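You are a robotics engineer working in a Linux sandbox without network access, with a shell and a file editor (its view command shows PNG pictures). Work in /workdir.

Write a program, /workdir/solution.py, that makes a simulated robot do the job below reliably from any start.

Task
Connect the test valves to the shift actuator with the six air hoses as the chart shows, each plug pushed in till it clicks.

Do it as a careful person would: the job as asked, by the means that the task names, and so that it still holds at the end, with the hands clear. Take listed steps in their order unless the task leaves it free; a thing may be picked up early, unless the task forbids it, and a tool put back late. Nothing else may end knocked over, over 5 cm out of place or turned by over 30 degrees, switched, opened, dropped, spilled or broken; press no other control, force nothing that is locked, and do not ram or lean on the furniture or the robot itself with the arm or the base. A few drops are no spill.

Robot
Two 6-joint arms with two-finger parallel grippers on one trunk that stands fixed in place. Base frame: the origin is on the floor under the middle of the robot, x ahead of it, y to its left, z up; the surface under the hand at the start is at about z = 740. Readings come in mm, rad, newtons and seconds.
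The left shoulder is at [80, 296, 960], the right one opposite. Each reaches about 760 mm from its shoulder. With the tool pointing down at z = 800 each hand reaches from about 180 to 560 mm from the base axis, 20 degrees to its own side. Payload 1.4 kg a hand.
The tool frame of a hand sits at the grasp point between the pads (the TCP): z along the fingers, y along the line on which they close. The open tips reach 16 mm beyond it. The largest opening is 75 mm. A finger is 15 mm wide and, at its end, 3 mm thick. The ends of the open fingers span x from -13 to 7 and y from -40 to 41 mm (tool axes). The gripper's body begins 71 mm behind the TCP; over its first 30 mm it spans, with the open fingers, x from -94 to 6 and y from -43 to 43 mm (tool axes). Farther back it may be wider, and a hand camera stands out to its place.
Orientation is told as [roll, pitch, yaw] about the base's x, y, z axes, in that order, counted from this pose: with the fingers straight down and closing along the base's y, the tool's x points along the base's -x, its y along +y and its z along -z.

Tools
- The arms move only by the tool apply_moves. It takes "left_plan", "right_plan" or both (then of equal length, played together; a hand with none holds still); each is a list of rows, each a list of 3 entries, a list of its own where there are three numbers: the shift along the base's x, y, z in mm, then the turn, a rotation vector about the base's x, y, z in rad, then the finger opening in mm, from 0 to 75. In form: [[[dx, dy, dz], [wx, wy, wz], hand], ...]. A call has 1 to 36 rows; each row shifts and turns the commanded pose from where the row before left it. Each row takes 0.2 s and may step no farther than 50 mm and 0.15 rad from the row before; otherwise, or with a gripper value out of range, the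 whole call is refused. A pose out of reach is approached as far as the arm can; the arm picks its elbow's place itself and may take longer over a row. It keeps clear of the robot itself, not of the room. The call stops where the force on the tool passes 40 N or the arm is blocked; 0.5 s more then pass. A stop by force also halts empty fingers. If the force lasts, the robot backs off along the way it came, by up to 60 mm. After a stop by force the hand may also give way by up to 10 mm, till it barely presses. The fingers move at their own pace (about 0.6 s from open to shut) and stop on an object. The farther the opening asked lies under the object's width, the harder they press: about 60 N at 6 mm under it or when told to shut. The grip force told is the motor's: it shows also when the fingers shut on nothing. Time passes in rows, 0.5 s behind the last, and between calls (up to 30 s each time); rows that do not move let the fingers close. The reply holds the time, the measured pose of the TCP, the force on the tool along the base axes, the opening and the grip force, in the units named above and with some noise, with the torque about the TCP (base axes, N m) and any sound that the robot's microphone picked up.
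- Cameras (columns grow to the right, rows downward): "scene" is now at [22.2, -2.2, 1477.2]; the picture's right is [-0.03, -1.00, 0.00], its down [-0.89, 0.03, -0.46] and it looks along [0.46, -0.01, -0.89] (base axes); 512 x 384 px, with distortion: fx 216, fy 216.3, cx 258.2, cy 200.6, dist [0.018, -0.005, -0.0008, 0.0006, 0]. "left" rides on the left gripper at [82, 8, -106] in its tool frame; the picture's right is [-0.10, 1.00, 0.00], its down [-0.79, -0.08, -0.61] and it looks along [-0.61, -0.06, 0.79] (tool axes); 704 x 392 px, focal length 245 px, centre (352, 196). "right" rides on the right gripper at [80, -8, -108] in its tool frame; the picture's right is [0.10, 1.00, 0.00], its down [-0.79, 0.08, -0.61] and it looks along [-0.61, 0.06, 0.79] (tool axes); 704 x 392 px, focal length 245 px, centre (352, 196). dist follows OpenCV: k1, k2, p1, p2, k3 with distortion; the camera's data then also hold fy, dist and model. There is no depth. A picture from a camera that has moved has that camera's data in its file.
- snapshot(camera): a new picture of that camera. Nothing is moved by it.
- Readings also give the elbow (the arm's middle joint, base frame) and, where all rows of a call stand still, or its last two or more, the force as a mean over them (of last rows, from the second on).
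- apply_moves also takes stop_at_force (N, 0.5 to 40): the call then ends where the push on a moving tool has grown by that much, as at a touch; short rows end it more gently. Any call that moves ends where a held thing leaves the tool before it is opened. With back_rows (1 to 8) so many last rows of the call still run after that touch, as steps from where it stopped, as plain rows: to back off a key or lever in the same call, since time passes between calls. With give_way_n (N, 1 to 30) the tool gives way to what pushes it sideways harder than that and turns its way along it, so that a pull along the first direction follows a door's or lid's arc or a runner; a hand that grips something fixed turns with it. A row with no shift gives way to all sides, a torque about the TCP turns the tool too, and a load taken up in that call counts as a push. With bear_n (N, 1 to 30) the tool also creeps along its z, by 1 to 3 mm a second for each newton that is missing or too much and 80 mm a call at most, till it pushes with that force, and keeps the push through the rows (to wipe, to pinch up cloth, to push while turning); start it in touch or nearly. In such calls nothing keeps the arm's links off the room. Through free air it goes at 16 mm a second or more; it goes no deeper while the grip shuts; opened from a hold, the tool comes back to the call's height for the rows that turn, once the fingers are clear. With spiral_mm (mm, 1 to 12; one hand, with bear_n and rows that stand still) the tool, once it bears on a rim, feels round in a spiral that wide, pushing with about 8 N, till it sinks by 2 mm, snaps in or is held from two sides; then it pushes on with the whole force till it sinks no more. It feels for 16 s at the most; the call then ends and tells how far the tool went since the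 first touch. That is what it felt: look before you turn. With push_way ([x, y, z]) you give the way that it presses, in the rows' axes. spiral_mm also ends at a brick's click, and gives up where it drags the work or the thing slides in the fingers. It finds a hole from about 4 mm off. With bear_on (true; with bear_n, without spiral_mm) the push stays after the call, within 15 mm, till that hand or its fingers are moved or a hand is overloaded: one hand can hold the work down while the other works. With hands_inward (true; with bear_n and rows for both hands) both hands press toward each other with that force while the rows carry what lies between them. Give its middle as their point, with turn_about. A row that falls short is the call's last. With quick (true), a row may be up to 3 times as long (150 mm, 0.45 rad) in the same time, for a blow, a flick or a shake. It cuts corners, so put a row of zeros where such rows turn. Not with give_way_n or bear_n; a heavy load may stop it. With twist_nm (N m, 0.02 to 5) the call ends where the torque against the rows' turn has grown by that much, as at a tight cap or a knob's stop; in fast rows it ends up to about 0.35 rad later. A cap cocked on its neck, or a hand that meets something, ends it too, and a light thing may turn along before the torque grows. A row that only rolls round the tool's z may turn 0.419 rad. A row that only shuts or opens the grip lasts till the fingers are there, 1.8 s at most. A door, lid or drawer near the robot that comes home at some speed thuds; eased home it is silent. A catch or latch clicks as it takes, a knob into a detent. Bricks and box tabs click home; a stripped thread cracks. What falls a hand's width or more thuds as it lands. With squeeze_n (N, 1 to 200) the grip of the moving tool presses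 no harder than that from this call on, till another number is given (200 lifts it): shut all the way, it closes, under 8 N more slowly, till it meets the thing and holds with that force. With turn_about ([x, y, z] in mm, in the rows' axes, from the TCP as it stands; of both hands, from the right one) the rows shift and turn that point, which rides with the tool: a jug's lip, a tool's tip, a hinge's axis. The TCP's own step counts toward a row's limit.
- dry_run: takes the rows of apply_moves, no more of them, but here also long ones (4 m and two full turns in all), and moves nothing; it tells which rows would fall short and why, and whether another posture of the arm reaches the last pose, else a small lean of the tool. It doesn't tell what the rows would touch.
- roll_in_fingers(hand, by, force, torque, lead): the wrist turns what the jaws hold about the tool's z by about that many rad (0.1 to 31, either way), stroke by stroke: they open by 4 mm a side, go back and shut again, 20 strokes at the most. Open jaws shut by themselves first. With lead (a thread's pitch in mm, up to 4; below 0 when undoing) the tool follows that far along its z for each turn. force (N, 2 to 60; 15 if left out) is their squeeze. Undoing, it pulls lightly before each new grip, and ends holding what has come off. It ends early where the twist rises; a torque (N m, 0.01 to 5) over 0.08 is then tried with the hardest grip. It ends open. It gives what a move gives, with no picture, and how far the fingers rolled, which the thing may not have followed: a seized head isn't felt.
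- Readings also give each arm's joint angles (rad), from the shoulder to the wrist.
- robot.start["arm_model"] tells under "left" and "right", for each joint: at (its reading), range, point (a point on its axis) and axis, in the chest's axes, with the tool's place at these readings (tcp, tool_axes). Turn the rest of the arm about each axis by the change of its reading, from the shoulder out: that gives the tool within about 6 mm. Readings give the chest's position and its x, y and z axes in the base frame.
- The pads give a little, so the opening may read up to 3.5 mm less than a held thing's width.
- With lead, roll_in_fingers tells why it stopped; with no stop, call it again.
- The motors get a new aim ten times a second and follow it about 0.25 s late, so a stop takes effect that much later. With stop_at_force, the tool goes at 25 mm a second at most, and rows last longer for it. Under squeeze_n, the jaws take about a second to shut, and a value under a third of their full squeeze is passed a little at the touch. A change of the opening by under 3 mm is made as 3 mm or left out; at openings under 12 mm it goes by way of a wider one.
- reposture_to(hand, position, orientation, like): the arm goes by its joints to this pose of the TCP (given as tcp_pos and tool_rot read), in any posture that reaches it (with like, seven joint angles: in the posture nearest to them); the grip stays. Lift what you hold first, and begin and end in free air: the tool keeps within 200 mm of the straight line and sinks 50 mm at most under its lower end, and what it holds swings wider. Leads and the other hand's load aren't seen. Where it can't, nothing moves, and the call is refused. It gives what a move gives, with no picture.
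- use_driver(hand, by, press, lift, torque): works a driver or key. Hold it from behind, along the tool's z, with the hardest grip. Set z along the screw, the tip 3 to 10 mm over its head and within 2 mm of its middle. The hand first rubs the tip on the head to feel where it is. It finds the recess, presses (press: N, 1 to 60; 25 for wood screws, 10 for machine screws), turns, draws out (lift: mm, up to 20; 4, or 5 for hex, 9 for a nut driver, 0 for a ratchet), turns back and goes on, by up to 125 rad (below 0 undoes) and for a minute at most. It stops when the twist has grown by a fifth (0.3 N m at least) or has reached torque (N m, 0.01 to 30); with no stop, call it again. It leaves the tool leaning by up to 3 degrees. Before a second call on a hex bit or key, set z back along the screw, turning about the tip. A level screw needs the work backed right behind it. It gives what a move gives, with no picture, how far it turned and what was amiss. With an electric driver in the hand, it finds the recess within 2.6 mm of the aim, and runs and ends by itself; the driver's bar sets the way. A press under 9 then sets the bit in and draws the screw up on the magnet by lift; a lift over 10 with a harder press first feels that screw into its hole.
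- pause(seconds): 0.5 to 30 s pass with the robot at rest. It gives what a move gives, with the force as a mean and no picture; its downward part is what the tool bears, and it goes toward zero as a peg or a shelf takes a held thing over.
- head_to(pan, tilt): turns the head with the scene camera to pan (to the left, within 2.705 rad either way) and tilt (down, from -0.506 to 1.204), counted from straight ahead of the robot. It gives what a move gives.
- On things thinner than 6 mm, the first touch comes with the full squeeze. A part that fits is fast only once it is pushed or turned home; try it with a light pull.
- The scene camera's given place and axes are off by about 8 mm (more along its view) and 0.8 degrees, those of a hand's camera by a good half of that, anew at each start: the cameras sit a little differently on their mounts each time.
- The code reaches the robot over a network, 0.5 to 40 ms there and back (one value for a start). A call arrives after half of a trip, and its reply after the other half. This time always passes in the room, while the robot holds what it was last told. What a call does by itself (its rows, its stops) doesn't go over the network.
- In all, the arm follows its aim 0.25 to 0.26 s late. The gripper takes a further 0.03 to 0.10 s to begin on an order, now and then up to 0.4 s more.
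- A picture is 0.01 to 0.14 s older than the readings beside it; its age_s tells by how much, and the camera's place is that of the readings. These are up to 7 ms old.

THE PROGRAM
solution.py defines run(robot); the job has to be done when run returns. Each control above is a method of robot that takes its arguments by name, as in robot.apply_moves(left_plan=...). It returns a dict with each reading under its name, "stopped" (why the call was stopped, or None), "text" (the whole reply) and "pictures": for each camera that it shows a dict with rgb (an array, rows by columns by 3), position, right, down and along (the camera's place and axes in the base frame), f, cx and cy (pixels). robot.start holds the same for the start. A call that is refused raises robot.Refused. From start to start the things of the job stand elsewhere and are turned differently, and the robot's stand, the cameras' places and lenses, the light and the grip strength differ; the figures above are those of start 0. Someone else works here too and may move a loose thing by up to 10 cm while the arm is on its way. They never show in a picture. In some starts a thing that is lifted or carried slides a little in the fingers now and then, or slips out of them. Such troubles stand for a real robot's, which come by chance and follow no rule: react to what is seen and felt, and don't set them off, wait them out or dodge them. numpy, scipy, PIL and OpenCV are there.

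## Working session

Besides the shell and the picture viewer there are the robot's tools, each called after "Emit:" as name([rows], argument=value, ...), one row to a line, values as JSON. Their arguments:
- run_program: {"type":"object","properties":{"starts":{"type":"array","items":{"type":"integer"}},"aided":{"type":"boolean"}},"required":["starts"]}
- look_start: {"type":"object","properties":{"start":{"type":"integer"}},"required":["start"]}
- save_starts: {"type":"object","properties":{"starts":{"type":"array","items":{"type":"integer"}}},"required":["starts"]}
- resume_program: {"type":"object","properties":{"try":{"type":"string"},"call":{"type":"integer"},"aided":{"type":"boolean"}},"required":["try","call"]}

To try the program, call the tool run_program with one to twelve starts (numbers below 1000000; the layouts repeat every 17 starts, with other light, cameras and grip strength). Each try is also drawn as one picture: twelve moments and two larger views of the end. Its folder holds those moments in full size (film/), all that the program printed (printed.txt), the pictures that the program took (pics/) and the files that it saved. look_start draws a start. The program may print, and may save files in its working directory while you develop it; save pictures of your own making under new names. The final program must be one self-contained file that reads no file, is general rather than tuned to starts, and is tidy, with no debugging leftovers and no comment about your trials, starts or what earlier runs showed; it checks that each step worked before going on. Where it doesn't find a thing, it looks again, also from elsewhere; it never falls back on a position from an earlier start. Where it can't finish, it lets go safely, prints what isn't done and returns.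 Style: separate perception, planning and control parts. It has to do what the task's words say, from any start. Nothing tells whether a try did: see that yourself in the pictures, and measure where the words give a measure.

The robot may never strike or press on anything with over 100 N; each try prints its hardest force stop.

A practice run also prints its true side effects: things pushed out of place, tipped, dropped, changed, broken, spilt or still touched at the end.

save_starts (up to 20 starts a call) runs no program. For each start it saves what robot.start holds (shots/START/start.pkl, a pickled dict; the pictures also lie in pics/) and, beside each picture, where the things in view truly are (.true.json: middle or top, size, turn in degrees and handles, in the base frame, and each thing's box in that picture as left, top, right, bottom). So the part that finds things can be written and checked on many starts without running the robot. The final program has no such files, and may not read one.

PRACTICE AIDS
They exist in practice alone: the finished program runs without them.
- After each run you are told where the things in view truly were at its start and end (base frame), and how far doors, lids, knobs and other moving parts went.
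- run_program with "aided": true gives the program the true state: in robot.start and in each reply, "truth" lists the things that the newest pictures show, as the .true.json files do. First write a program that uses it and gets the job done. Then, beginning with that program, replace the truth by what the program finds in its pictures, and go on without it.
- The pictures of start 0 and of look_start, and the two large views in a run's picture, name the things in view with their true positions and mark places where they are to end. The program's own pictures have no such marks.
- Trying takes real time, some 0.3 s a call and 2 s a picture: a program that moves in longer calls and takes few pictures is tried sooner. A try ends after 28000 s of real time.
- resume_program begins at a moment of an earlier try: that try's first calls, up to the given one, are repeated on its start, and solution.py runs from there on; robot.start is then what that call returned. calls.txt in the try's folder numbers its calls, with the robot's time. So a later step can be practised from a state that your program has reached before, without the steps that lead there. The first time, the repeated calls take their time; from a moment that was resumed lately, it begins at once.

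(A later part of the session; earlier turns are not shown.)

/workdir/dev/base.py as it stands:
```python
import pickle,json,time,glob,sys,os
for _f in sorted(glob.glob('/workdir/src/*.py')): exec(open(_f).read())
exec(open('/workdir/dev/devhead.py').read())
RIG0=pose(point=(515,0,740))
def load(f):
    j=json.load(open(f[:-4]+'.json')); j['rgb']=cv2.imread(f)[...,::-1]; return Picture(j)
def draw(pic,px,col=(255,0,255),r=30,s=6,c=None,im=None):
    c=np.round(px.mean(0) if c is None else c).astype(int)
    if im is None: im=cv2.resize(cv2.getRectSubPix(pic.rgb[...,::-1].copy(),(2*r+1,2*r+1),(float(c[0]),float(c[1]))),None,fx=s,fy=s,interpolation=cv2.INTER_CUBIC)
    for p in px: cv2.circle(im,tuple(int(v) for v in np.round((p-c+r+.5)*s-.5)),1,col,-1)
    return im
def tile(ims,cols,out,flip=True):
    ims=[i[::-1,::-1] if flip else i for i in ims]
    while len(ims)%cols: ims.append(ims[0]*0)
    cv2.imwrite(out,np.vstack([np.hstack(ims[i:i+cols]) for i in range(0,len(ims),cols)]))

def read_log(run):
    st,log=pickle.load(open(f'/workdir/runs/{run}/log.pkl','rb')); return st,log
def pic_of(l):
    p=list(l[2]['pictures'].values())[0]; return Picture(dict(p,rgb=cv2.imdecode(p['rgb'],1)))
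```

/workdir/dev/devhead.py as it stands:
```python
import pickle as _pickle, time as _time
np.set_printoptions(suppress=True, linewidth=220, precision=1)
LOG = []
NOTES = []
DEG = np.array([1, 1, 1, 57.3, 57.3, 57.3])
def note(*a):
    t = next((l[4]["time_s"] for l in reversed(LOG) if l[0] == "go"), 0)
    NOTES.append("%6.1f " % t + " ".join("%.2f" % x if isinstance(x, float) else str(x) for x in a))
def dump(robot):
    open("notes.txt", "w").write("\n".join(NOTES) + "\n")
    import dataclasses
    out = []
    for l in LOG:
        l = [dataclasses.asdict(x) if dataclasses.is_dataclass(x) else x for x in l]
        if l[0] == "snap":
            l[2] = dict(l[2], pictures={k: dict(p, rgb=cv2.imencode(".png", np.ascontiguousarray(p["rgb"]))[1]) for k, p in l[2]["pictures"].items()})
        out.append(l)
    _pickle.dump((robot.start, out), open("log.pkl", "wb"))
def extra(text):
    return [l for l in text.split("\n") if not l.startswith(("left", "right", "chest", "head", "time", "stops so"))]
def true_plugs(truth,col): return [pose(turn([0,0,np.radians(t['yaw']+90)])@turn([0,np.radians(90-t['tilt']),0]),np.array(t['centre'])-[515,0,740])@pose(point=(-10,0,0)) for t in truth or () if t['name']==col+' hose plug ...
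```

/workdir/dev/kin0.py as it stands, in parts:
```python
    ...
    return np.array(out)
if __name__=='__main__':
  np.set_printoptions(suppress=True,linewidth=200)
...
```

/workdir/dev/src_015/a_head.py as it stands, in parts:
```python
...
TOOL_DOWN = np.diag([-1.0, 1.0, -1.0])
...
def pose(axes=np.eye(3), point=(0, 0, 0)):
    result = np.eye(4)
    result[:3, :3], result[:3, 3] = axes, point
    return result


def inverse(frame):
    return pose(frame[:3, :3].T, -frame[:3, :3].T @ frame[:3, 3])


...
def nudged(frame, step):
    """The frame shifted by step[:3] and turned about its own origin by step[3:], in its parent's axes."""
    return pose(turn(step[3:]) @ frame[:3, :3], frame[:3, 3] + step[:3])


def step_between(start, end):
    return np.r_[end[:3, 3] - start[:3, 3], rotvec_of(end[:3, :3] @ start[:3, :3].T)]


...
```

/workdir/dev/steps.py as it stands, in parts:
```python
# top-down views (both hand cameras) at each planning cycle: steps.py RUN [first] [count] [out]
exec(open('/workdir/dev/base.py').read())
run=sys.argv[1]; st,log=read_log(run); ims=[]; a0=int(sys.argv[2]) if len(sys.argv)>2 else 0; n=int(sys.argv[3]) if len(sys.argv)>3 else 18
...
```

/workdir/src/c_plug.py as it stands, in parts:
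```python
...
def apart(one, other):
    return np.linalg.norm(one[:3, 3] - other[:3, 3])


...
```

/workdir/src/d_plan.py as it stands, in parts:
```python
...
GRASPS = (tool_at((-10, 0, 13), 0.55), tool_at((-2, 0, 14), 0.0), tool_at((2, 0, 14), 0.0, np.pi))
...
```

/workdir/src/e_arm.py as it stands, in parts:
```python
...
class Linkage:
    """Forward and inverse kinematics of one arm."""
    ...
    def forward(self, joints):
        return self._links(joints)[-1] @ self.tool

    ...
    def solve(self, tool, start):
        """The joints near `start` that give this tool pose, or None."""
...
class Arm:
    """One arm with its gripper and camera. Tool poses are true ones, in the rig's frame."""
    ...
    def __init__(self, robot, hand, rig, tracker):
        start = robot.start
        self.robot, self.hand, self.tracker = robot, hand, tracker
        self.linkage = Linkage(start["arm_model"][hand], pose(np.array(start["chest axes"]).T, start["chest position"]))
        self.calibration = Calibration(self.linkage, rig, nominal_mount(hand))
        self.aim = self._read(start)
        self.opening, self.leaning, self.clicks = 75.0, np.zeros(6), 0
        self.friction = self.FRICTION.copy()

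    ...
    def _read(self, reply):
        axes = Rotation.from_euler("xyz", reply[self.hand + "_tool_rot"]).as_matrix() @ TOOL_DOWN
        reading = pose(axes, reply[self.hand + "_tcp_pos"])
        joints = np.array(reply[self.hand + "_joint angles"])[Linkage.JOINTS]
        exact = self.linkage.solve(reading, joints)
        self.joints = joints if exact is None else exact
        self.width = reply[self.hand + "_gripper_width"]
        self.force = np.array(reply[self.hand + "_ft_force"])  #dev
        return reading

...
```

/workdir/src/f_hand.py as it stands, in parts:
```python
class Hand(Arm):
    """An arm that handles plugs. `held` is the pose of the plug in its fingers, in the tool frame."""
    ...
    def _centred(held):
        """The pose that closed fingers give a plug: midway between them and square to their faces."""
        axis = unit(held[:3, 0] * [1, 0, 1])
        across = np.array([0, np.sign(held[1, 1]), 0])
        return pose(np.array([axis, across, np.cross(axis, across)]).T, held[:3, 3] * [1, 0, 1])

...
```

```bash
cd /workdir && cat > dev/t30.py <<'E'
# true commanded joints against measured ones
exec(open('/workdir/dev/base.py').read())
def replay(run,hand):
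    st,log=read_log(run); lk=Linkage(st["arm_model"][hand], pose(np.array(st["chest axes"]).T, st["chest position"]))
    rd=lambda r:pose(Rotation.from_euler("xyz", r[hand+"_tool_rot"]).as_matrix()@TOOL_DOWN, r[hand+"_tcp_pos"])
    cmd=bel=rd(st); out=[]
    for l in log:
        if l[1]!=hand: continue
        if l[0]=='go':
            cmd=nudged(cmd,step_between(bel,l[2])); bel=l[2]
            if l[4]['stopped']: cmd=bel=rd(l[4])
            qc=lk.solve(cmd,l[3]); out.append(dict(t=l[4]['time_s'],q=l[3],qc=qc if qc is not None else l[3]*np.nan,F=l[4][hand+'_ft_force'],w=l[4][hand+'_gripper_width']))
        elif l[0]=='land':
            bel=lk.forward(l[3]+l[6]*np.clip(l[7]+0.12*((l[5]*l[6]<-0.9)&(np.abs(l[2]-l[4]).max()<0.5))*np.clip((l[2]-l[3])*l[6],-.006,.006),.5*Arm.FRICTION,1.6*Arm.FRICTION)); out[-1].update(goal=l[2],lean=l[6],fr=l[7])
    return out
if __name__=='__main__':
    o=replay(sys.argv[1],sys.argv[2]); np.set_printoptions(formatter={'float':lambda x:'%5.1f'%x})
    for a,b in zip(o,o[1:]):
        if float(sys.argv[3])<b['t']<float(sys.argv[4]): print('%6.1f'%b['t'],'dq',np.clip((b['q']-a['q'])*1e3,-99,99),'e',(b['qc']-b['q'])*1e3,*(('miss',(b['goal']-b['q'])*1e3,''.join('-0+'[int(round(x))+1] for x in b['lean'])) if 'goal' in b else ()))
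    print(b.get('fr',Arm.FRICTION)*1e3)
E
python dev/t30.py 016_start6 right 155 212
```

```text
 156.7 dq [ 99.0  99.0  99.0 -99.0  99.0  99.0] e [341.2 101.5 594.2 -319.9 -153.6 820.9] miss [ -5.9   2.9  -3.0  -0.7 -18.5  -0.9] +++-++
 159.6 dq [ 99.0  95.1  99.0 -99.0  99.0  99.0] e [513.7 356.4 339.3 -194.5 -287.9 1070.0] miss [ -1.9   5.6  -1.3  -0.1  15.2   4.1] -++---
 161.9 dq [-59.4  82.2  24.1 -99.0  21.5 -55.5] e [480.5 405.8 312.5 -197.3 -268.1 1051.4] miss [  3.6   0.3  -8.3  14.0 -13.6   2.3] -++---
 163.2 dq [  1.4   1.4   0.6  -3.0   1.8  -1.0] e [479.1 404.4 311.9 -194.3 -269.9 1052.4]
 167.4 dq [-99.0  15.3 -99.0 -91.2 -99.0 -99.0] e [208.6  20.6 610.5 -323.7 253.3 678.8] miss [  0.3  -3.1   4.3 -13.2   4.8  -2.0] -+----
 168.9 dq [ -3.2  63.0  -2.1 -74.3   5.1  -4.3] e [199.3  69.6 589.4 -348.6 269.8 674.7] miss [ -0.6  -0.5   0.7   0.7  -2.5  -1.1] -+--+-
 171.4 dq [ -2.3  37.6 -29.0 -24.5   8.4  -6.4] e [188.6  77.0 586.6 -332.9 245.0 666.0] miss [ -2.0   1.1  -2.8   2.4  -3.5   4.4] -+-+--
 173.9 dq [ -6.2  28.4 -31.7   8.3 -12.0   7.1] e [175.0  71.7 584.1 -343.1 248.1 645.9]
 175.4 dq [ -1.9   5.1 -21.4  20.8   6.0   6.6] e [137.5 -60.9 596.0 -485.6 317.9 630.5]
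 177.8 dq [  4.2 -42.5  76.4 -67.0  18.1   7.4] e [192.0  83.1 574.3 -322.8 245.4 666.8] miss [  4.9   4.2  -7.1   0.2   1.8  -1.4] -+-+--
 179.7 dq [  4.2   8.0  -7.6  -6.7  -0.1  -1.5] e [195.1  76.3 574.4 -311.2 248.7 670.0] miss [  0.6  -3.7   0.5   6.8   1.9   0.2] -+-+--
 181.7 dq [  0.2  -8.1   1.1   9.0  -0.5   4.6] e [196.3  79.3 574.3 -311.5 250.5 667.2] miss [  0.4   4.3  -0.6  -2.2   2.4  -4.4] -+-+--
 183.9 dq [  6.1   5.5   7.0  -1.8  -1.4 -14.9] e [198.4  86.1 572.9 -325.9 251.2 673.6] miss [ -3.7  -4.4   3.5  -6.9  -3.9   2.1] -+-+--
 185.8 dq [ -0.6  -2.6   6.1 -17.5  -3.8   7.5] e [192.7  81.0 573.1 -316.8 251.7 663.8] miss [ -3.2  -1.8  -2.5  10.6  -0.1  -5.4] -+-+--
 187.8 dq [ -1.5  -3.7  -7.4  17.1  -0.2  -7.8] e [189.2  81.4 580.6 -326.1 251.6 664.5] miss [ -1.7   1.8   4.9  -6.5   0.1   2.4] -+-+--
 190.0 dq [ -2.3   8.6  -9.8  12.1   1.7   8.8] e [186.0  79.4 586.0 -332.8 247.7 661.3] miss [  0.1  -4.1   6.3  -6.0   0.4  -0.9] -+-+--
 192.3 dq [ -7.0  23.9 -26.5   5.7  -7.4 -17.1] e [177.0  74.1 584.1 -345.3 253.2 654.3]
 193.9 dq [ -1.7   6.2 -23.4  25.3   3.6   8.9] e [136.6 -55.1 592.7 -470.2 316.1 635.5]
 196.3 dq [  3.3 -25.8  53.0 -51.8   9.3  10.2] e [188.1  79.5 586.4 -330.9 249.0 661.4] miss [  3.8  -2.8   2.7   1.2   0.5   0.5] -+-+--
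 198.2 dq [  3.6  -7.1   9.0  -2.1  -0.8  -1.2] e [192.0  84.4 578.5 -324.8 250.8 667.2] miss [  0.3   4.4  -6.3   3.3   1.3   1.8] -+-+--
 200.6 dq [ -1.4   0.5  -2.3  13.3  -3.8  -0.4] e [198.6  89.9 572.1 -321.9 251.6 675.1] miss [  5.0   4.3  -4.6   0.8   4.1   5.4] -+-+--
 202.5 dq [  6.9   6.9  -5.1  -5.2   7.0   8.5] e [198.9  86.9 570.2 -310.1 247.4 675.7] miss [ -1.8  -2.6   0.5   6.0  -2.9  -3.2] -+-+--
 204.4 dq [  0.2  -7.2   4.5  11.2  -3.2  -5.3] e [196.5  91.0 567.8 -318.0 248.0 676.5] miss [ -2.0   4.6  -4.0  -5.2   0.4   2.1] -+-+--
 206.7 dq [ -0.4   6.5  -6.7  -4.3   6.6   9.0] e [191.0  85.3 570.0 -312.1 240.2 667.9] miss [ -1.9  -2.6   0.3   5.5  -6.2  -4.9] -+-+--
 209.1 dq [ -6.0  26.0 -49.3  42.8 -12.1 -16.5] e [176.7  77.0 585.9 -350.4 244.3 654.8]
 210.7 dq [ -2.1   3.5 -10.8   3.9   2.9   4.5] e [135.5 -64.0 591.0 -484.3 312.0 639.7]
[  6.1  19.3   8.3   9.8   5.8   6.7]
```

```bash
cd /workdir && python dev/t30.py 016_start6 right 0 50 | cut -c1-170; grep -n "_send\|def _travel" -A0 runs/016_start6/solution.py | head -3; diff <(sed -n '/^class Arm/,/^class Hand/p' runs/016_start6/solution.py) <(sed -n '/^class Arm/,/^class Hand/p' solution.py) | head
```

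```text
  16.0 dq [ 99.0  99.0 -99.0 -99.0  26.6  99.0] e [  8.4  20.2 -19.4 -10.0  14.3   9.0] miss [  0.3  -8.5  -0.5   0.3   2.2  -3.1] ++--++
  19.0 dq [-99.0 -99.0  99.0 -99.0 -99.0 -99.0] e [ -7.6  11.1  17.5 -16.3 -12.0 -10.6] miss [ -2.6  -5.3   6.2  -4.3  -1.8  -0.3] -++---
  21.8 dq [ 99.0  99.0 -99.0  99.0  99.0  99.0] e [  7.2  18.3 -17.0  12.4  17.2   9.6] miss [ -0.9   5.2  -7.9  -4.0   0.0   1.2] ++-+++
  25.4 dq [-99.0 -99.0 -99.0  99.0 -99.0 -99.0] e [ -8.7 -12.3 -20.6  10.6 -12.8 -10.3] miss [ -3.5   9.7   6.0  -6.5  -1.3  -5.2] ---+--
  34.1 dq [ 99.0  99.0 -99.0 -99.0  99.0  99.0] e [  5.1  17.4  -8.4 -23.1  11.4   7.2] miss [  1.7 -14.3  18.3  -8.0  -0.7  -0.4] ++--++
  37.1 dq [ 99.0 -99.0  99.0 -99.0  99.0  38.9] e [ -7.7  20.5 -18.0 -11.2   7.6  -9.1] miss [  0.4   2.2  -9.7  13.7  20.0   4.5] -+----
  39.4 dq [-28.2  90.7 -57.3 -31.5  26.2 -15.5] e [-10.1  19.1 -14.7 -14.9 -10.7 -12.3] miss [ -2.4  -1.5   3.1  -3.1 -18.3  -3.1] -+----
  40.7 dq [ -6.9  -0.6  -0.9  -0.6  -8.8 -11.0] e [ -3.2  19.7 -13.8 -14.3  -2.0  -1.3]
  43.1 dq [ 99.0 -99.0  99.0 -99.0   2.3  22.7] e [ 75.8 -17.0 115.8 -78.2  25.3  28.0] miss [ 75.7 -31.9 102.6 -64.3  13.4  24.0] +++-++
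  44.0 dq [  3.4   0.8   2.5 -10.3   6.1   5.7] e [163.0   5.0 212.2 -176.7  38.4  61.5]
  45.3 dq [  0.7  -1.0   5.3  -7.9   0.5  -0.6] e [162.3   6.0 206.9 -168.8  37.8  62.2]
  47.2 dq [-14.0 -99.0 -99.0  99.0  15.7  35.3] e [148.4 -112.1 211.1 -64.4  37.3  48.7] miss [ 63.6 -20.3 129.3 -61.0   5.1  12.9] +--+++
  49.8 dq [-99.0 -44.3 -99.0  99.0 -99.0 -99.0] e [ -6.8 -212.4 311.2 -70.9 -38.3 -103.7] miss [ -3.2 -16.6   2.6  -5.7   2.7   2.6] -+-+--
[  6.1  19.3   8.3   9.8   5.8   6.7]
837:    def _send(self, aims):
--
870:    def _travel(self, way, free):
```

```bash
cd /workdir && python dev/t30.py 016_start4 right 38 90 | cut -c1-170; python dev/t30.py 016_start0 left 80 125 | cut -c1-170
```

```text
  38.5 dq [ -5.6  99.0 -49.3 -62.2   3.1   0.9] e [ -7.0  18.4  -9.3 -25.7   6.4  -9.3] miss [ -2.6   3.4   3.6  -9.7  -1.4  -1.8] -+--0-
  39.9 dq [ -0.8  -0.1   0.4  -5.3  -0.6  -5.2] e [ -6.2  18.5  -9.7 -20.4   7.1  -4.1]
  42.4 dq [ 38.6 -83.1 -99.0  99.0  76.7  99.0] e [ -2.7  18.7 -11.6 -26.4  -1.8  -3.3] miss [  3.8  -0.2  -1.4  -1.7   5.2   6.2] -+----
  43.9 dq [ -0.1  65.5  -3.5 -64.8  11.4   3.8] e [ -2.8  19.1 -12.1 -27.1  13.3  12.9] miss [ -0.2   0.3  -0.6  -0.6  -8.3  -1.1] -+--++
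  46.2 dq [ -1.8  39.9 -38.4  -2.4  -3.7   1.8] e [ -8.4  19.3 -13.5   7.2 -10.5  -5.8] miss [ -5.4   0.7  -1.8   2.3  -1.8  -1.5] -+-+--
  48.1 dq [ -3.7   3.6  -3.6   5.3   0.5   0.1] e [-10.0  16.5 -11.7   4.2 -12.8  -7.4] miss [ -1.7  -2.9   1.8  -3.0  -2.3  -1.6] -+-+--
  50.1 dq [ -6.1  -6.2   9.0 -10.7  -3.7  -6.2] e [ -5.6  19.8 -18.9  11.9 -11.5  -2.7] miss [  4.4   3.3  -7.1   7.7   1.4   4.6] -+-+--
  52.4 dq [  0.8   1.7 -10.5  16.8  -5.2   6.9] e [ -3.7  20.3 -15.6   6.5  -9.6  -8.0] miss [  1.9   0.5   3.3  -5.5   1.8  -5.4] -+-+--
  54.3 dq [  0.6   0.5   5.8 -10.0   0.9  -6.7] e [ -2.5  20.4 -18.0  11.0  -8.8  -6.7] miss [  1.3   0.1  -2.4   4.5   0.9   1.4] -+-+--
  56.3 dq [  1.1   0.0  -1.3   6.2  -0.4   4.9] e [ -2.2  20.4 -19.2   9.3  -7.6 -10.3] miss [  0.2   0.1  -1.2  -1.7   1.3  -3.6] -+-+--
  58.6 dq [  4.1   6.8 -15.3   8.3   2.9 -10.1] e [ -4.5  15.4  -8.0   1.5 -10.8  -7.9] miss [ -2.1  -5.0  11.3  -7.8  -3.0   2.5] -+-+--
  60.5 dq [ -1.0  -8.0  17.9 -14.5  -2.1   1.2] e [ -5.6  18.4 -14.6   8.2 -11.7  -6.4] miss [ -1.1   2.9  -6.7   6.7  -1.0   1.4] -+-+--
  63.1 dq [ -7.6  35.3 -49.5  27.2  -6.6   0.3] e [ -6.4  21.4 -16.4  -5.0  -8.5  -6.6]
  64.7 dq [ -6.3  10.2 -34.5  39.2  -7.9  -6.2] e [-13.3  13.6 -59.2 -207.8  22.8  -4.3]
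  67.0 dq [  5.3 -39.7  64.0 -48.0  16.8  21.3] e [ -2.0  18.7 -20.3  15.9 -11.3 -13.6] miss [  3.2   0.3  -5.6   7.7   0.2  -7.3] -+-+--
  69.0 dq [  3.0  -1.0 -11.3  17.5  -1.0 -12.1] e [ -1.9  19.9 -14.7   6.1 -10.2  -8.8] miss [  0.2   1.2   5.7  -9.8   1.2   4.8] -+-+--
  70.9 dq [  0.2   5.5  -0.7  -5.2  -1.3   4.4] e [ -1.8  15.6  -8.3   1.5  -7.6  -8.4] miss [ -0.0  -4.3   6.4  -4.6   2.5   0.5] -+-+--
  73.2 dq [ 10.2 -22.7  55.3 -49.4   7.6  -5.4] e [ -6.4  21.3 -22.9   9.6 -13.1  -6.2] miss [ -4.2   5.5 -14.4   8.1  -5.5   2.3] -+-+--
  75.1 dq [ -3.6   9.8 -23.2  10.4  -8.8   2.5] e [ -7.0  17.2 -14.1   7.2  -9.8  -6.2] miss [ -0.6  -4.3   8.8  -2.3   3.2  -0.2] -+-+--
  77.0 dq [ -2.4  -7.2  11.6  -3.6   3.7  -0.2] e [ -5.2  20.0 -16.9   8.6 -10.3  -6.3] miss [  1.7   2.9  -2.8   1.3  -0.5  -0.0] -+-+--
  79.5 dq [ -6.6  41.7 -60.2  38.7  -6.7  -1.3] e [ -6.1  20.7 -17.4  -1.0  -8.7  -9.6]
  81.1 dq [ -3.7  20.4 -39.1  15.4   3.3  -4.5] e [-14.1   5.0 -49.0 -193.7  13.9  -5.4]
  83.2 dq [ -3.3   2.1   8.8 -34.5  -5.1  -2.3] e [  0.0   0.0   0.0   0.0   0.0   0.0]
  84.8 dq [  0.4   0.1   1.5  -0.7  -1.0  -1.2] e [ -0.4  -0.1  -1.5   0.7   1.0   1.2]
  86.7 dq [  7.6 -99.0   3.1  99.0  10.0   8.6] e [ 11.1 -26.2  17.2  22.7   7.3  11.9] miss [  4.6  -3.2  12.7   6.4  -3.7   1.9] +-0+++
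  89.2 dq [-99.0 -99.0 -99.0  99.0 -99.0 -92.8] e [-11.3 -16.9  -3.2  18.2 -17.9 -15.7] miss [ -9.9  15.0 -11.3  -1.7  -3.6  -6.7] ---+--
[  6.4  18.7  12.9  13.2  11.4   8.1]
  81.5 dq [-31.7  70.7  -5.2 -93.7  30.1 -24.3] e [ -3.0   5.3  -4.6 -17.3  -6.4 -18.2] miss [ -0.1   0.4  -4.1   7.0 -15.0  -3.1] -+----
  82.9 dq [ -0.0   0.3  -0.7  -1.7  -1.7  -5.2] e [ -3.0   5.0  -3.9 -15.6  -4.7 -13.0]
  86.0 dq [-99.0 -99.0 -62.9  10.9 -99.0 -99.0] e [ -4.8   4.8  -7.9 -20.2 -10.0 -18.6] miss [  0.2  -1.7  -1.2  -2.9   1.9  -0.4] -+----
  87.6 dq [ -6.7  56.3  -6.6 -55.1  -2.1 -11.4] e [ -5.5   3.7  -5.2 -24.2  -9.8 -14.6] miss [ -0.7  -0.6   1.0  -2.9   0.3   4.0] -+----
  90.1 dq [-12.9  23.7 -12.4 -27.8  -3.3 -11.3] e [ -7.2   5.3  -9.9   7.4 -10.1 -17.7] miss [ -1.6   1.9  -5.4  -0.0   0.0  -3.1] -+-+--
  92.0 dq [ -4.0   3.4  -7.7  -1.2  -1.9  -3.2] e [ -4.8   3.9  -7.7   8.4  -8.2 -17.5] miss [  2.4  -1.5   2.3   1.1   1.9   0.2] -+-+--
  94.0 dq [  2.4  -2.1   2.2   1.5   7.1  -2.7] e [ -4.9   4.5  -7.5   8.1 -13.4 -14.7] miss [ -0.0   0.6   0.2  -0.4  -5.2   2.9] -+-+--
  96.4 dq [  1.6   0.6   7.3 -12.4  -1.6   2.6] e [ -5.1   2.6  -7.0   8.2 -13.6 -16.6] miss [ -0.2  -1.9   0.5   0.1  -0.3  -1.9] -+-+--
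  98.3 dq [  0.3  -0.8  -3.0   3.9   0.1   0.2] e [ -5.6   1.6  -3.6   4.4 -14.0 -18.7] miss [ -0.5  -1.1   3.5  -3.8  -0.4  -2.1] -+-+--
 100.2 dq [ -0.3  -4.5   9.6 -11.6  -1.6  -3.8] e [ -5.8   5.0  -9.7  12.2 -12.9 -17.1] miss [ -0.2   3.4  -6.1   7.8   1.2   1.7] -+-+--
 102.6 dq [  0.8   3.6  -5.2   1.5   5.0   6.3] e [ -5.1   3.5  -3.4   7.1  -9.6 -17.3] miss [  0.6  -1.5   6.2  -5.0   3.1  -0.2] -+-+--
 104.6 dq [ -0.4   1.2   4.9  -4.7   6.7  -3.4] e [ -4.2   0.8  -2.1   6.9 -13.2 -14.2] miss [  1.0  -2.7   1.3  -0.3  -3.5   3.2] -+-+--
 106.5 dq [  2.6  -1.9   1.9  -1.2  -5.7   7.8] e [ -5.8   0.1  -2.9   7.8 -10.9 -18.7] miss [ -1.7  -0.7  -0.7   0.9   2.2  -4.5] -+-+--
 109.1 dq [-11.8  25.0 -44.4  29.9  -8.8 -18.2] e [ -8.8   9.1  -9.2  -4.1 -10.9 -17.9]
 110.8 dq [-10.5  15.2 -31.6  10.7  -2.9  -6.2] e [-25.9  -3.8 -43.4 -167.8  48.8 -15.6]
 114.2 dq [ -1.1   8.8  -3.1 -18.3   5.6   6.1] e [ -6.4  -0.4  -3.6 -22.9  12.4  -1.0]
 115.8 dq [  0.5  -0.0   0.3  -8.3   9.6   1.9] e [ -6.9  -0.3  -3.9 -14.6   2.8  -2.9]
 117.8 dq [ 21.3 -99.0  12.8  99.0  13.8  22.8] e [  9.4 -44.5  22.9  10.6   9.7  -0.8] miss [  2.5  -1.8   8.1  -0.1  -1.6  -1.5] +-++++
 120.6 dq [-99.0 -99.0   1.7  99.0 -99.0 -99.0] e [-10.9 -23.7 -27.6  24.3 -20.2 -18.1] miss [ -3.1  12.2  -2.2  -3.9  -1.2   1.8] ---+--
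[  6.7  23.2  10.7  14.5   9.6   9.7]
```

```bash
cd /workdir && grep -l "spiral" dev/*.py runs/*/solution.py; grep -n "spiral" dev/x*.py | head -5; grep -il "spiral\|felt" runs/*/printed.txt; sed -n 1,12p runs/016_start6/calls.txt | cut -c1-200; grep -n "17[0-9]\.[0-9]" runs/016_start6/calls.txt | head -12 | cut -c1-160
```

```text
runs/006_start0/solution.py
1 2.4 s apply_moves
2 4.6 s apply_moves
3 4.6 s snapshot
4 7.5 s apply_moves
5 7.6 s snapshot
6 10.3 s apply_moves
7 10.4 s snapshot
8 11.0 s snapshot
9 13.9 s apply_moves
10 16.0 s apply_moves
11 16.0 s snapshot
12 19.0 s apply_moves
98:98 171.4 s apply_moves
99:99 171.4 s snapshot
100:100 173.9 s apply_moves
101:101 173.9 s snapshot
102:102 175.4 s apply_moves
103:103 175.4 s snapshot
104:104 177.8 s apply_moves
105:105 179.7 s apply_moves
774:774 1170.3 s apply_moves
775:775 1170.3 s snapshot
776:776 1171.8 s apply_moves
777:777 1171.9 s snapshot
```

```bash
cd /workdir && grep -n -B12 -A8 "spiral" runs/006_start0/solution.py | cut -c1-200; cat runs/006_start0/printed.txt | cut -c1-220 | tail -30
```

```text
404-    print('   truth',[(t['centre'],t['yaw'],t['tilt']) for t in plugs(a,'blue')])
405-MODEL={'left': {'at': [0.19984, 0.12182, 0.0, 1.65928, 1.35926, 1.57446, 0.19513], 'range': [[-2.58309, 3.01942], [-1.53589, 2.05949], [0.0, 0.0], [0.03491, 3.05433], [-1.53589, 1.53589], [0.03491
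406-CMD=np.array([[-0.8711859282460568, -0.01989748298806212, 0.4905499875943669, 479.67145998836816], [-0.032778660367212636, 0.9993063386569206, -0.017679391178728535, 250.26860771788526], [-0.48985
407-OFF=np.array([0.00911899348122951, 0.002656846989815639, -0.0006461328401364992, 0.0027868898333528705, 0.031430157071839354, -0.013660028443471518])
408-MOUNT=np.array([[-0.1017256218181781, -0.790953043881999, -0.6033615667570361, 71.43117945150586], [0.9948124723618472, -0.08100573342463288, -0.06153223533763947, 9.16976739737415], [-0.000206637
409-
410-def resume(robot):
411-    robot.start['arm_model']=MODEL; a=A(robot,'left'); a.cmd=CMD; a.off=OFF; a.mount=MOUNT; a.g=0; return a
412-def brief(a):
413-    o=a.o; print('   t',o['time_s'],'tool',step_between(tool_at([0,0,0],.5),a.tool())*[1,1,1,57,57,57],'F',o['left_ft_force'],o.get('left_mean force'),o['left_ft_torque'],o['stopped'],[l for l in 
414-def run(robot):
415-    L=resume(robot); brief(L); Z=[[0,0,0],[0,0,0],0]
416:    L.call([Z]*5,bear_n=20,spiral_mm=5,push_way=[1,0,0]); brief(L); L.snap(True); show(L)
417-    L.call([Z]*3); brief(L)
418-    L.call([[[0,0,0],[0,0,0],30]]*3); brief(L); L.snap(True); show(L)
   t 41.4 tool [473.9 249.9 792.7  -0.   -0.3   0. ] F [-3.1, 0.7, 0.4] [-3.59, -0.01, 0.99] [0.01, 0.05, -0.02] None [] ['stopped', 'text', 'truth', 'pictures', 'arm_model']
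   t 61.3 tool [489.5 244.6 788.2   1.7  12.3   1.3] F [-12.8, 4.6, 11.7] [-11.94, 1.1, 4.07] [-0.32, -0.46, -0.08] None ['the left tool went since the first touch: [1.7, -0.7, 7.5]'] ['stopped', 'text', 'the left tool w
  fix 2 13 [-0.9  1.2  2.9  0.3  0.3  0.4]
   truth [([494.0, 247.0, 775.0], -89.0, 77), ([468.0, 140.0, 748.0], -95.0, 90)]
   t 62.7 tool [489.5 244.7 788.2   1.7  12.3   1.3] F [-12.9, 4.9, 12.1] [-12.31, 4.49, 12.76] [-0.32, -0.47, -0.12] None [] ['stopped', 'text', 'truth', 'pictures']
   t 64.1 tool [489.2 248.7 788.5   2.7  12.3   1.7] F [-14.8, 6.2, 13.5] [-15.1, 5.86, 13.9] [-0.49, -0.75, -0.12] None [] ['stopped', 'text', 'truth', 'pictures']
  fix 5 12 [-0.9  1.3  2.9  0.4  0.3  0.5]
   truth [([494.0, 250.0, 748.0], -90.0, 90), ([468.0, 140.0, 748.0], -95.0, 90)]
```

```bash
cd /workdir && sed -n '125,253p' runs/016_start6/notes.txt | grep -v "approach\|look" | grep -B2 -A1 "push" | cut -c1-150 | head -24; echo;  n=$(grep -n "STEP right white" runs/016_start6/notes.txt | tail -1 | cut -d: -f1);  grep -n "STEP right white" runs/016_start6/notes.txt; sed -n "$n,$((n+42))p" runs/016_start6/notes.txt | grep -v "approach\|look" | cut -c1-150
```

```text
 231.7 held 0.91 tip [   1.1 -210.3   38.8] axis [ 0.  -1.4] grip [-6.4  1.2 12.3] [-0.9 -0.3  0.8 -0.2  2.4  0. ] F [-5.5  0.5  1.6] 14.80 0
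 233.2 held 0.91 tip [   7.6 -210.8   38.6] axis [ 0.4 -2.8] grip [-6.9  1.1 12.1] [-0.4 -0.   1.4 -0.2  4.8  0.4] F [-15.6  -0.3   4.6] 14.80 0
 235.4 push 24
 235.4 held 0.91 tip [   8.8 -210.9   38.8] axis [ 0.3 -1.6] grip [-6.6  1.1 12.1] [-1.2  0.   1.2  0.2  4.6  0.3] F [-0.8  0.7 -2.8] 14.80 0
 237.8 push 27
 237.8 held 0.92 tip [   8.6 -210.9   38.6] axis [ 0.2 -1.5] grip [-6.7  1.1 12. ] [-1.4 -0.1  1.1  0.3  5.5  0.2] F [-0.3 -0.5 -3.9] 14.80 0
 240.2 push 30
 240.2 held 0.92 tip [   8.7 -211.    38.8] axis [-0.  -0.5] grip [-6.7  1.1 12. ] [-1.3 -0.   0.8  0.3  4.5  0. ] F [ 0.7  1.  -2.7] 14.80 0
--
 278.8 held 0.97 tip [   1.7 -211.    39.4] axis [ 0.2 -1.3] grip [-7.5  1.1 12.3] [-0.3 -0.2  0.2 -0.4  2.3  0.2] F [-6.1 -0.3  3.2] 14.80 0
 280.4 held 0.95 tip [   8.  -210.5   38.8] axis [ 1. -2.] grip [-7.7  1.1 12.2] [ 0.1 -0.1  1.2 -0.4  4.   1. ] F [-14.3  -0.5   4.5] 14.80 0
 282.4 push 24
 282.4 held 0.94 tip [  12.  -210.9   38.8] axis [-0.5 -1. ] grip [-7.7  1.1 12.3] [-0.   0.1  0.8 -0.1  4.   0.5] F [-0.1 -0.2 -0.9] 14.80 0
 284.8 push 27
 284.8 held 0.93 tip [  12.1 -211.1   39.2] axis [-0.5 -0.3] grip [-7.8  1.1 12.1] [0.1 0.1 0.9 0.3 3.3 0.5] F [ 3.4  1.5 -5.1] 14.80 0
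 287.3 push 30
 287.3 held 0.93 tip [  11.9 -210.9   38.4] axis [-0.1 -1.4] grip [-7.9  1.1 12. ] [-0.1  0.2  0.7  0.5  4.4 -0.1] F [ 2.2  0.2 -4.3] 14.80 0
--
 300.2 held 0.99 tip [   1.2 -210.4   37.9] axis [-0.2 -1. ] grip [-8.6  1.1 11.3] [-0.8 -0.5  0.7 -0.4  3.   0.8] F [-8.2 -1.2  4.5] 14.80 0
 302.0 held 0.98 tip [   7.  -210.8   38.9] axis [ 0.2 -0.9] grip [-8.6  1.1 11.4] [-1.   0.1  0.7 -0.9  2.9  0.2] F [-13.1  -0.6   2.3] 14.80 0
 304.1 push 24
 304.1 held 0.98 tip [   8.7 -210.8   38.8] axis [ 0.  -1.2] grip [-8.2  1.1 11.2] [-1.3  0.2  1.  -0.6  4.2 -0. ] F [-0.4  1.5  0.9] 14.80 0
 306.6 push 27
 306.6 held 0.98 tip [   9.2 -210.9   39.1] axis [-0.  -0.3] grip [-8.5  1.1 11.3] [-0.8  0.1  0.8 -0.4  3.3 -0. ] F [ 0.8  0.5 -1.6] 14.80 0

637: 889.8 STEP right white [-55.7  64.4] -249.00 [ -17. -249.]
 889.8 STEP right white [-55.7  64.4] -249.00 [ -17. -249.]
 900.2 hover 0.82 crowd 0.00 [-1.5 -1.1  0.9 -0.   0.4 -0.3] [-0.3 -0.7  0.4  0.   0.6  0.3]
 903.0 near 0.88 [ 0.1 -0.   0.2 -0.   0.5 -0.1] [-0.1 -0.7  0.6 -0.   1.1  0.2] tool [-5.2  3.6  0.2  0.3 -0.1  1. ]
 905.4 down [ 0.8 -2.5  0.  -0.5 -0.2 -0.3]
 906.8 width 14.80
 913.0 held 0.89 tip [ -10.7 -247.8   47.4] axis [0.8 1.4] grip [-9.2  2.2 13.7] [ 0.3 -0.  -0.2  0.3 -0.4 -0.2] F [-4.3  0.2  1.3] 14.80 0
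 919.2 held 0.94 tip [  -3.8 -250.6   42.2] axis [-0.1  0.5] grip [-10.    2.2  14.3] [ 2.2  0.4 -1.3 -0.  -1.5 -0.1] F [-4.4  0.4  1.4] 14.80 0
 925.4 held 0.93 tip [  -5.2 -249.1   42. ] axis [-0.2  0.7] grip [-10.4   2.1  14.8] [ 2.8  0.1 -1.6  0.1 -1.7 -0.2] F [-3.9 -0.8  0.7] 14.80 0
 927.9 touch (0, 0) [0.  0.1 0. ] [   4.4 -249.2   39.8]
 927.9 held 0.94 tip [   4.8 -249.    39.9] axis [-0.3  0.3] grip [-11.    2.1  15.2] [ 2.8  0.1 -1.6 -0.4 -2.3 -0.3] F [-5.6 -0.4  1.3] 14.80 0
 929.4 held 0.92 tip [  11.  -248.9   39.7] axis [0.1 0.1] grip [-11.4   2.1  15.6] [ 3.9  0.1 -1.8 -0.2 -3.1  0.1] F [-12.9   0.    1.9] 14.80 0
 931.3 push 24
 931.3 held 0.91 tip [  12.7 -248.9   39.9] axis [0.1 0.5] grip [-11.4   2.1  15.8] [ 3.7  0.1 -1.9 -0.2 -3.5  0.1] F [-1.3  1.5 -0.6] 14.80 0
 933.6 push 27
 933.6 held 0.88 tip [  13.3 -249.    40.1] axis [-0.   0.9] grip [-11.3   2.1  15.8] [ 3.3  0.  -1.9 -0.  -3.9 -0. ] F [ 0.2  0.9 -2.7] 14.80 0
 935.9 push 30
 935.9 held 0.88 tip [  13.4 -249.    40.1] axis [-0.   1.1] grip [-11.4   2.1  15.9] [ 3.4  0.  -1.8  0.1 -3.1 -0. ] F [ 2.1  1.6 -3.9] 14.80 0
 942.0 held 0.89 tip [  -0.8 -250.1   45.6] axis [-0.3 -0.7] grip [-12.1   2.   15.8] [ 4.2  0.  -1.7  0.2 -3.3 -0.3] F [-4.1 -0.2  0. ] 14.80 0
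 948.1 held 0.93 tip [  -5.8 -250.3   41.8] axis [-0.1  0.4] grip [-12.1   2.   16. ] [ 4.2 -0.3 -1.9 -0.  -3.4 -0.1] F [-4.2 -0.6  1. ] 14.80 0
```

```bash
cd /workdir && cat > dev/mkheld2.py <<'E'
# in-hand sequences with pick-time prior and truth
exec(open('/workdir/dev/base.py').read()); import re
arr=lambda l:[np.array(x.split(),float) for x in re.findall(r'\[([-\d. e+]+)\]',l)]
seqs=[]
for run in sys.argv[1:]:
    st,log=read_log(run); steps=iter([l for l in log if l[0]=='step']); cur=None
    for line in open(f'runs/{run}/notes.txt'):
        p=line.split()
        if len(p)<2: continue
        if p[1]=='STEP': s=next(steps); cur=None; looks=[]
        if p[1]=='look': last=log[int(p[2])-1]
        if p[1]=='down' and s[4] is not None:
            plug=s[3]; tool=nudged(plug@GRASPS[0],arr(line)[0]/DEG); cur=dict(run=run,t=p[0],col=s[2],hand=s[1],sock=s[4],prior=Hand._centred(inverse(tool)@plug),looks=[]); seqs.append(cur)
        if p[1]=='held' and cur:
            tool=last[6]@inverse(last[7]); T=true_plugs(last[2].get('truth'),cur['col']); true=min(T,key=lambda t:apart(t,tool)) if T else None
            cur['looks'].append(dict(l=last,tool=tool,true=true if T and apart(true,tool)<40 else None))
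seqs=[s for s in seqs if s['looks']]; 
for s in seqs: s['looks']=s['looks'][:8]
pickle.dump(seqs,open('dev/held2.pkl','wb'))
for s in seqs:
    e=[step_between(k['true'],k['tool']@s['prior'])*DEG for k in s['looks'] if k['true'] is not None]
    if e: print(s['run'][4:],s['t'],s['col'],e[0][[0,1,2,4,5]],np.mean(e[1:3],0)[[0,1,2,4,5]],e[-1][[0,1,2,4,5]])
E
python dev/mkheld2.py 016_start{0,3,4,6,9,10}
```

```text
start0 39.0 yellow [ 0.7  0.4 -0.9  0.8 -0. ] [ 0.7  0.1 -0.4  0.4 -0. ] [ 0.6 -0.2  0.1  0.4  0.4]
start0 81.5 white [-0.   0.9  0.8  0.2 -0.2] [ 0.3  0.9  0.5  0.1 -0.2] [0.1 0.7 0.3 0.5 0.2]
start0 210.9 green [ 1.7  0.7 -0.6  0.1  0. ] [ 1.4  0.6 -0.3 -0.1 -0.5] [ 1.5  0.5 -0.5 -0.3 -0.3]
start0 319.9 white [0.2 0.9 0.6 0.7 0.1] [0.5 0.8 0.1 0.3 0.2] [0.5 0.5 0.4 0.9 0.1]
start0 593.6 blue [ 2.4  1.4 -1.5 -0.3 -0. ] [ 2.5  1.5 -2.  -0.7  0.1] [ 2.9  1.2 -1.7 -0.6  0.3]
start0 647.5 blue [ 3.5  1.1 -1.2 -0.4 -0.8] [ 2.6  1.4 -1.2 -0.4 -0.4] [ 3.2  1.3 -0.6 -3.1  0.2]
start3 39.4 yellow [ 1.4 -0.2 -0.2  0.4 -0. ] [2.3 0.2 0.6 1.  0. ] [ 1.4 -0.1  0.9  0.8  0.4]
start3 185.5 blue [ 2.6  0.3 -1.  -0.3 -1.1] [ 2.6  0.7 -1.  -0.1 -0.4] [ 3.   0.7 -0.9 -0.9 -0.3]
start3 260.4 green [ 1.5  0.7 -0.3  0.1 -0.1] [1.3 0.5 0.  0.2 0. ] [ 1.7  0.1  0.6 -0.1  0.2]
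start3 341.5 white [0.5 1.  0.7 0.4 0.3] [1.2 0.8 0.1 0.3 0.3] [1.  0.5 1.2 0.8 0.3]
start3 390.3 red [1.3 0.  0.1 1.1 0.1] [ 1.  -0.5 -0.2  1.6  0.5] [ 1.2 -0.6  0.3  0.6 -0.1]
start3 604.0 blue [ 1.8 -0.3 -1.2  0.3 -0.1] [ 1.5 -0.  -1.2  0.7  0.4] [ 1.5  0.1 -0.8  0.   0.4]
start3 719.1 white [-1.7 -1.9 -1.7  4.1  4.3] [-1.8 -0.6 -2.   4.8 -0.4] [-2.2 -1.1 -2.   5.1 -2.6]
start4 38.5 yellow [ 1.6 -0.1 -0.2  1.2 -0.1] [ 1.  -0.6 -0.1  1.4 -0.5] [ 1.1 -0.6 -0.5  0.9 -0.1]
start4 233.2 blue [ 3.3  0.  -1.7  0.   0.2] [ 3.2 -0.2 -1.4  0.   0.3] [ 3.2  0.1 -0.9 -1.1 -0.2]
start4 343.8 green [ 1.3 -0.2 -0.4 -0.4  0.2] [ 1.7  0.4 -0.3 -0.2 -0.1] [ 1.8  0.   0.8 -1.1 -0.4]
start4 514.3 white [ 0.9  0.1  0.7  0.2 -0.1] [1.4 0.2 0.4 0.3 0. ] [ 1.9 -0.   0.6  0.2  0.2]
start4 674.8 blue [-0.1  1.4 -0.8 -0.1  1.3] [ 0.9  1.2 -0.6 -0.   1.2] [ 1.1  1.3 -0.9  0.1  1.4]
start4 864.1 white [ 0.1  0.2  0.1  0.7 -0.5] [ 0.1  0.   0.   0.4 -0.7] [ 0.2  0.2 -0.1  0.3 -0.5]
start6 87.1 blue [ 2.   0.6 -1.   0.7  0.1] [ 1.8 -0.1 -0.4  0.8 -0.1] [ 1.7  0.4 -0.3  0.9 -0.1]
start6 161.9 yellow [ 0.1  1.1  0.5  0.  -0.9] [ 0.6  1.   0.4  0.4 -0.2] [ 0.7  1.3  0.8  0.7 -1.3]
start6 396.1 yellow [-0.   1.5  0.3 -0.5 -1. ] [-0.3  1.2  0.1 -0.5 -0.7] [-0.3  1.4  0.2 -0.6 -1.1]
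start6 728.8 yellow [1.8 1.9 1.1 1.3 0.1] [ 2.4  2.2  1.1  1.2 -0.2] [ 2.2  2.   2.3  0.8 -0.7]
start6 840.0 green [ 1.2  1.7 -0.2 -0.8 -2.2] [ 1.5  1.6  0.1 -1.  -2. ] [ 1.1  1.6  0.3 -1.1 -1.5]
start6 905.4 white [ 0.   2.   0.4  0.8 -1.2] [ 1.   2.3 -0.2  0.5 -1. ] [ 0.3  2.   0.4  1.1 -0.6]
start6 1148.0 white [-19.5   0.4   0.6  -0.4 179.9] [-19.3   0.3   0.6  -0.   -0. ] [ -19.2    0.4    0.     0.1 -179.8]
start9 38.1 yellow [ 0.3  0.6 -0.3  1.   0.3] [ 0.9 -0.2 -0.1  0.8  0.4] [ 0.8  0.2  1.  -1.2  0.3]
start9 79.5 white [ 1.5 -0.5 -0.1 -0.   0.2] [ 1.  -0.2 -0.2  0.1 -0.2] [ 1.1 -0.1 -0.2  0.9 -0.3]
start9 167.5 blue [ 2.8  0.7 -1.7 -0.6 -0. ] [ 2.1  0.4 -1.2 -0.6 -0.1] [ 1.8  0.4 -1.4 -0.7  0.1]
start9 242.8 green [ 0.9  0.3 -0.3  0.   0.1] [1.  0.6 0.6 0.8 0.3] [ 0.8  0.4  1.2 -0.6  0.3]
start9 482.3 white [-1.   0.7  0.5  0.4  0.4] [0.1 0.2 0.9 0.6 0.2] [-0.5  0.4  0.3  0.4  0.2]
start10 40.2 white [ 2.3  0.6  0.8  0.8 -0.2] [2.1 0.3 0.9 0.6 0.3] [ 2.3 -0.1  0.5  0.9  0.1]
start10 676.6 blue [ 1.9 -1.2 -1.  -0.  -0.1] [ 2.  -0.8 -0.7  0.8 -0.3] [ 2.2 -1.3 -1.  -0.1  0.1]
```

```bash
cd /workdir && cat > dev/t31.py <<'E'
exec(open('/workdir/dev/t30.py').read().split("if __name__")[0]); import re
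arr=lambda l:[np.array(x.split(),float) for x in re.findall(r'\[([-\d. e+]+)\]',l)]
for run in sys.argv[1:]:
    L=[l for l in open(f'runs/{run}/notes.txt') if len(l.split())>1 and l.split()[1] in('STEP','held','push')]; n=0
    for i,l in enumerate(L):
        p=l.split()
        if p[1]=='STEP': s=p; n=0; sock=re.search(r'\] (\S+) \[',l).group(1)
        if p[1]=='push' and p[2]=='24' and n<2 and 'None' not in L[i+1]:
            n+=1; b,a=arr(L[i-1]),arr(L[i+1]); ok=[L[j+1].split()[-1] for j in range(i,min(i+6,len(L)-1),2) if L[j].split()[1]=='push']
            t=lambda a:np.r_[a[0]-a[3][:3]-[0,float(sock),40]-31*np.radians([0,a[3][5],-a[3][4]]),a[1]-[a[3][5],-a[3][4]]]
            print(run[4:],p[0],s[2][0],s[3],sock,'before',t(b),b[4],'after',t(a),''.join(ok))
E
python dev/t31.py 016_start{0,3,4,6,9,10}
```

```text
start0 61.2 r yellow -211.00 before [8.  0.  0.4 0.  1. ] [-14.1  -0.4   1.9] after [14.1 -0.4 -0.3 -1.   2. ] 1
start0 114.2 l white 90.00 before [ 8.  -0.   0.4  0.   1. ] [-11.5   0.5   0.9] after [14.   0.   0.7  0.   2. ] 1
start0 241.7 r green -131.00 before [8. 0. 0. 0. 0.] [-10.8  -1.8   0.1] after [14.   0.1  0.3  0.   1. ] 1
start0 341.0 r white -249.00 before [ 8.  -0.1 -0.4  0.  -1. ] [-12.6   0.5   0.2] after [13.9 -0.   0.   0.   0. ] 1
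start0 626.4 l blue -51.00 before [ 8.   0.  -0.3  0.  -1. ] [-13.5   3.7  -0.1] after [14.  0. -0.  0.  0.] 1
start0 675.3 l blue 250.00 before [ 8.   0.  -0.4  0.  -1. ] [-9.9  0.  -1.2] after [ 9.  -0.3 -0.4 -1.  -1. ] 001
start3 62.3 r yellow -211.00 before [8.  0.  0.4 0.  1. ] [-12.4  -1.1   2.3] after [14.  -0.4 -0.3 -1.   2. ] 1
start3 211.7 r blue -51.00 before [ 8.   0.   0.3  0.1 -2. ] [-12.3  -2.5   0.7] after [13.   0.  -0.4  0.  -1. ] 1
start3 286.7 r green -131.00 before [ 8.   0.4  0.3  1.  -2. ] [-11.3  -1.3  -0.3] after [14.  -0.  -0.3  0.  -1. ] 1
start3 363.1 r white -249.00 before [ 5.  -0.  -0.1  0.  -3. ] [-12.8  -1.3   0.3] after [ 9.   0.   0.3  0.  -2. ] 001
start3 418.4 l red 170.00 before [ 8.   0.1 -0.3  0.   2. ] [-14.7   2.1   2.5] after [10.   0.   0.2  0.   3. ] 01
start3 636.1 l blue 250.00 before [ 8.  0. -0.  0.  0.] [-12.4   0.7   3.8] after [14.   0.   0.4  0.   1. ] 1
start3 750.8 r white 90.00 before [ 5.1  0.3  0.   3.2 -2.7] [-13.   -4.6  -0.4] after [10.   0.7  0.4  2.  -1.9] 000
start3 774.7 r white 90.00 before [ 5.   0.6 -0.3  4.4 -3.7] [-15.1  -6.   -0.4] after [ 8.   1.3 -0.4  3.4 -3.8] 000
start4 83.2 r yellow -211.00 before [ 8.   0.1 -0.   0.   0. ] [-12.7  -1.6   3. ] after [14.   0.   0.4  0.   1. ] 1
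start4 259.2 r blue -51.00 before [ 8.   0.1  0.3  0.  -2. ] [-11.2  -2.5  -1.1] after [14.  -0.  -0.4  0.  -1. ] 1
start4 374.8 r green -131.00 before [ 8.1  0.   0.2  0.  -2. ] [-14.7  -2.3   1.4] after [10.  -0.1 -0.3  0.  -0.9] 01
start4 542.4 r white -249.00 before [ 4.   0.  -0.4  0.  -4. ] [-12.4  -1.4   0.6] after [ 8.  -0.  -0.5  0.  -4. ] 000
start4 571.2 r white -249.00 before [ 7.  -0.  -0.1  0.  -3. ] [-12.4   0.3   0.7] after [ 7. -0. -0.  0. -3.] 000
start4 695.8 l blue 250.00 before [ 5.  -0.3 -0.2 -1.  -3. ] [-11.5   0.5   0.3] after [10.  -0.3  0.3 -1.  -2. ] 000
start4 722.5 l blue 250.00 before [ 5.  -0.3 -0.1 -1.  -3. ] [-12.6  -1.2   0.7] after [ 9.  -0.3  0.2 -1.  -2. ] 000
start4 898.7 r white 90.00 before [ 8.   0.1 -0.4  0.1 -1. ] [-11.5  -3.5   0.9] after [14.  -0.1  0.  -0.1  0. ] 1
start6 111.4 l blue 250.00 before [ 8.  -0.4  0.3 -1.  -2. ] [-10.4   0.3   1.4] after [ 9.  -0.1 -0.3  0.  -1. ] 01
start6 235.4 r yellow -211.00 before [ 8.  -0.  -0.2  0.   2. ] [-15.6  -0.3   4.6] after [10.  -0.1  0.1  0.   3. ] 000
start6 282.4 r yellow -211.00 before [ 7.9  0.1 -0.2  0.   2. ] [-14.3  -0.5   4.5] after [12.  -0.3  0.2 -1.   3. ] 000
start6 433.3 r yellow -211.00 before [ 7.9  0.  -0.3  0.   2. ] [-11.7  -1.    2.6] after [9.  0.1 0.  0.  3. ] 000
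start6 462.1 r yellow -211.00 before [ 8.   0.1 -0.3  0.   2. ] [-14.7  -1.3   3.2] after [10.   0.1 -0.2  0.   2. ] 000
start6 757.9 r yellow -211.00 before [8.  0.3 0.  1.  0. ] [-12.6  -0.4   0.7] after [10.   0.3 -0.   1.   0. ] 01
start6 859.3 r green -131.00 before [ 8.  -0.  -0.4  0.  -1. ] [-12.7  -1.5   1. ] after [14.   0.  -0.1  0.   0. ] 1
start6 931.3 r white -249.00 before [ 7.1 -0.1 -0.2  0.  -3. ] [-12.9   0.    1.9] after [ 9.  -0.1 -0.1  0.  -3. ] 000
start6 960.1 r white -249.00 before [ 5.1 -0.1 -0.5  0.  -4. ] [-12.5  -0.1   1.8] after [ 9.   0.  -0.1  0.  -3. ] 000
start6 1191.0 l white 90.00 before [  28.   -97.4    0.2 -180.     0.2] [-10.4   0.9   1.6] after [  34.   -97.4   -0.1 -180.     0.2] 1
start9 59.1 r yellow -211.00 before [ 8.  -0.1 -0.4  0.  -1. ] [-13.2  -0.7   2.8] after [14.  -0.  -0.3  0.  -1. ] 1
start9 101.0 l white 90.00 before [8.  0.1 0.  0.  0. ] [-14.2   4.1   1.3] after [14.   0.   0.4  0.   1. ] 1
start9 195.3 l blue 250.00 before [ 5.   0.  -0.3  0.  -1. ] [-12.    0.5   2.1] after [14.  -0.   0.4  0.   1. ] 1
start9 260.8 r green -131.00 before [ 8.  -0.  -0.4  0.  -1. ] [-10.5  -1.3   0.9] after [14.   0.  -0.3  0.  -1. ] 1
start9 519.8 r white -249.00 before [ 8.   0.  -0.1  0.  -3. ] [-14.3  -1.3   1.7] after [13.9  0.  -0.3  0.  -1. ] 1
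start10 64.8 l white 90.00 before [ 8.   0.  -0.1  0.   0. ] [-13.8   3.8   2. ] after [14.1  0.   0.6  0.   2. ] 1
start10 704.0 l blue -51.00 before [ 7.9  0.  -0.1  0.   0. ] [-11.4   4.3   0.3] after [14.  -0.   0.4  0.   1. ] 1
```

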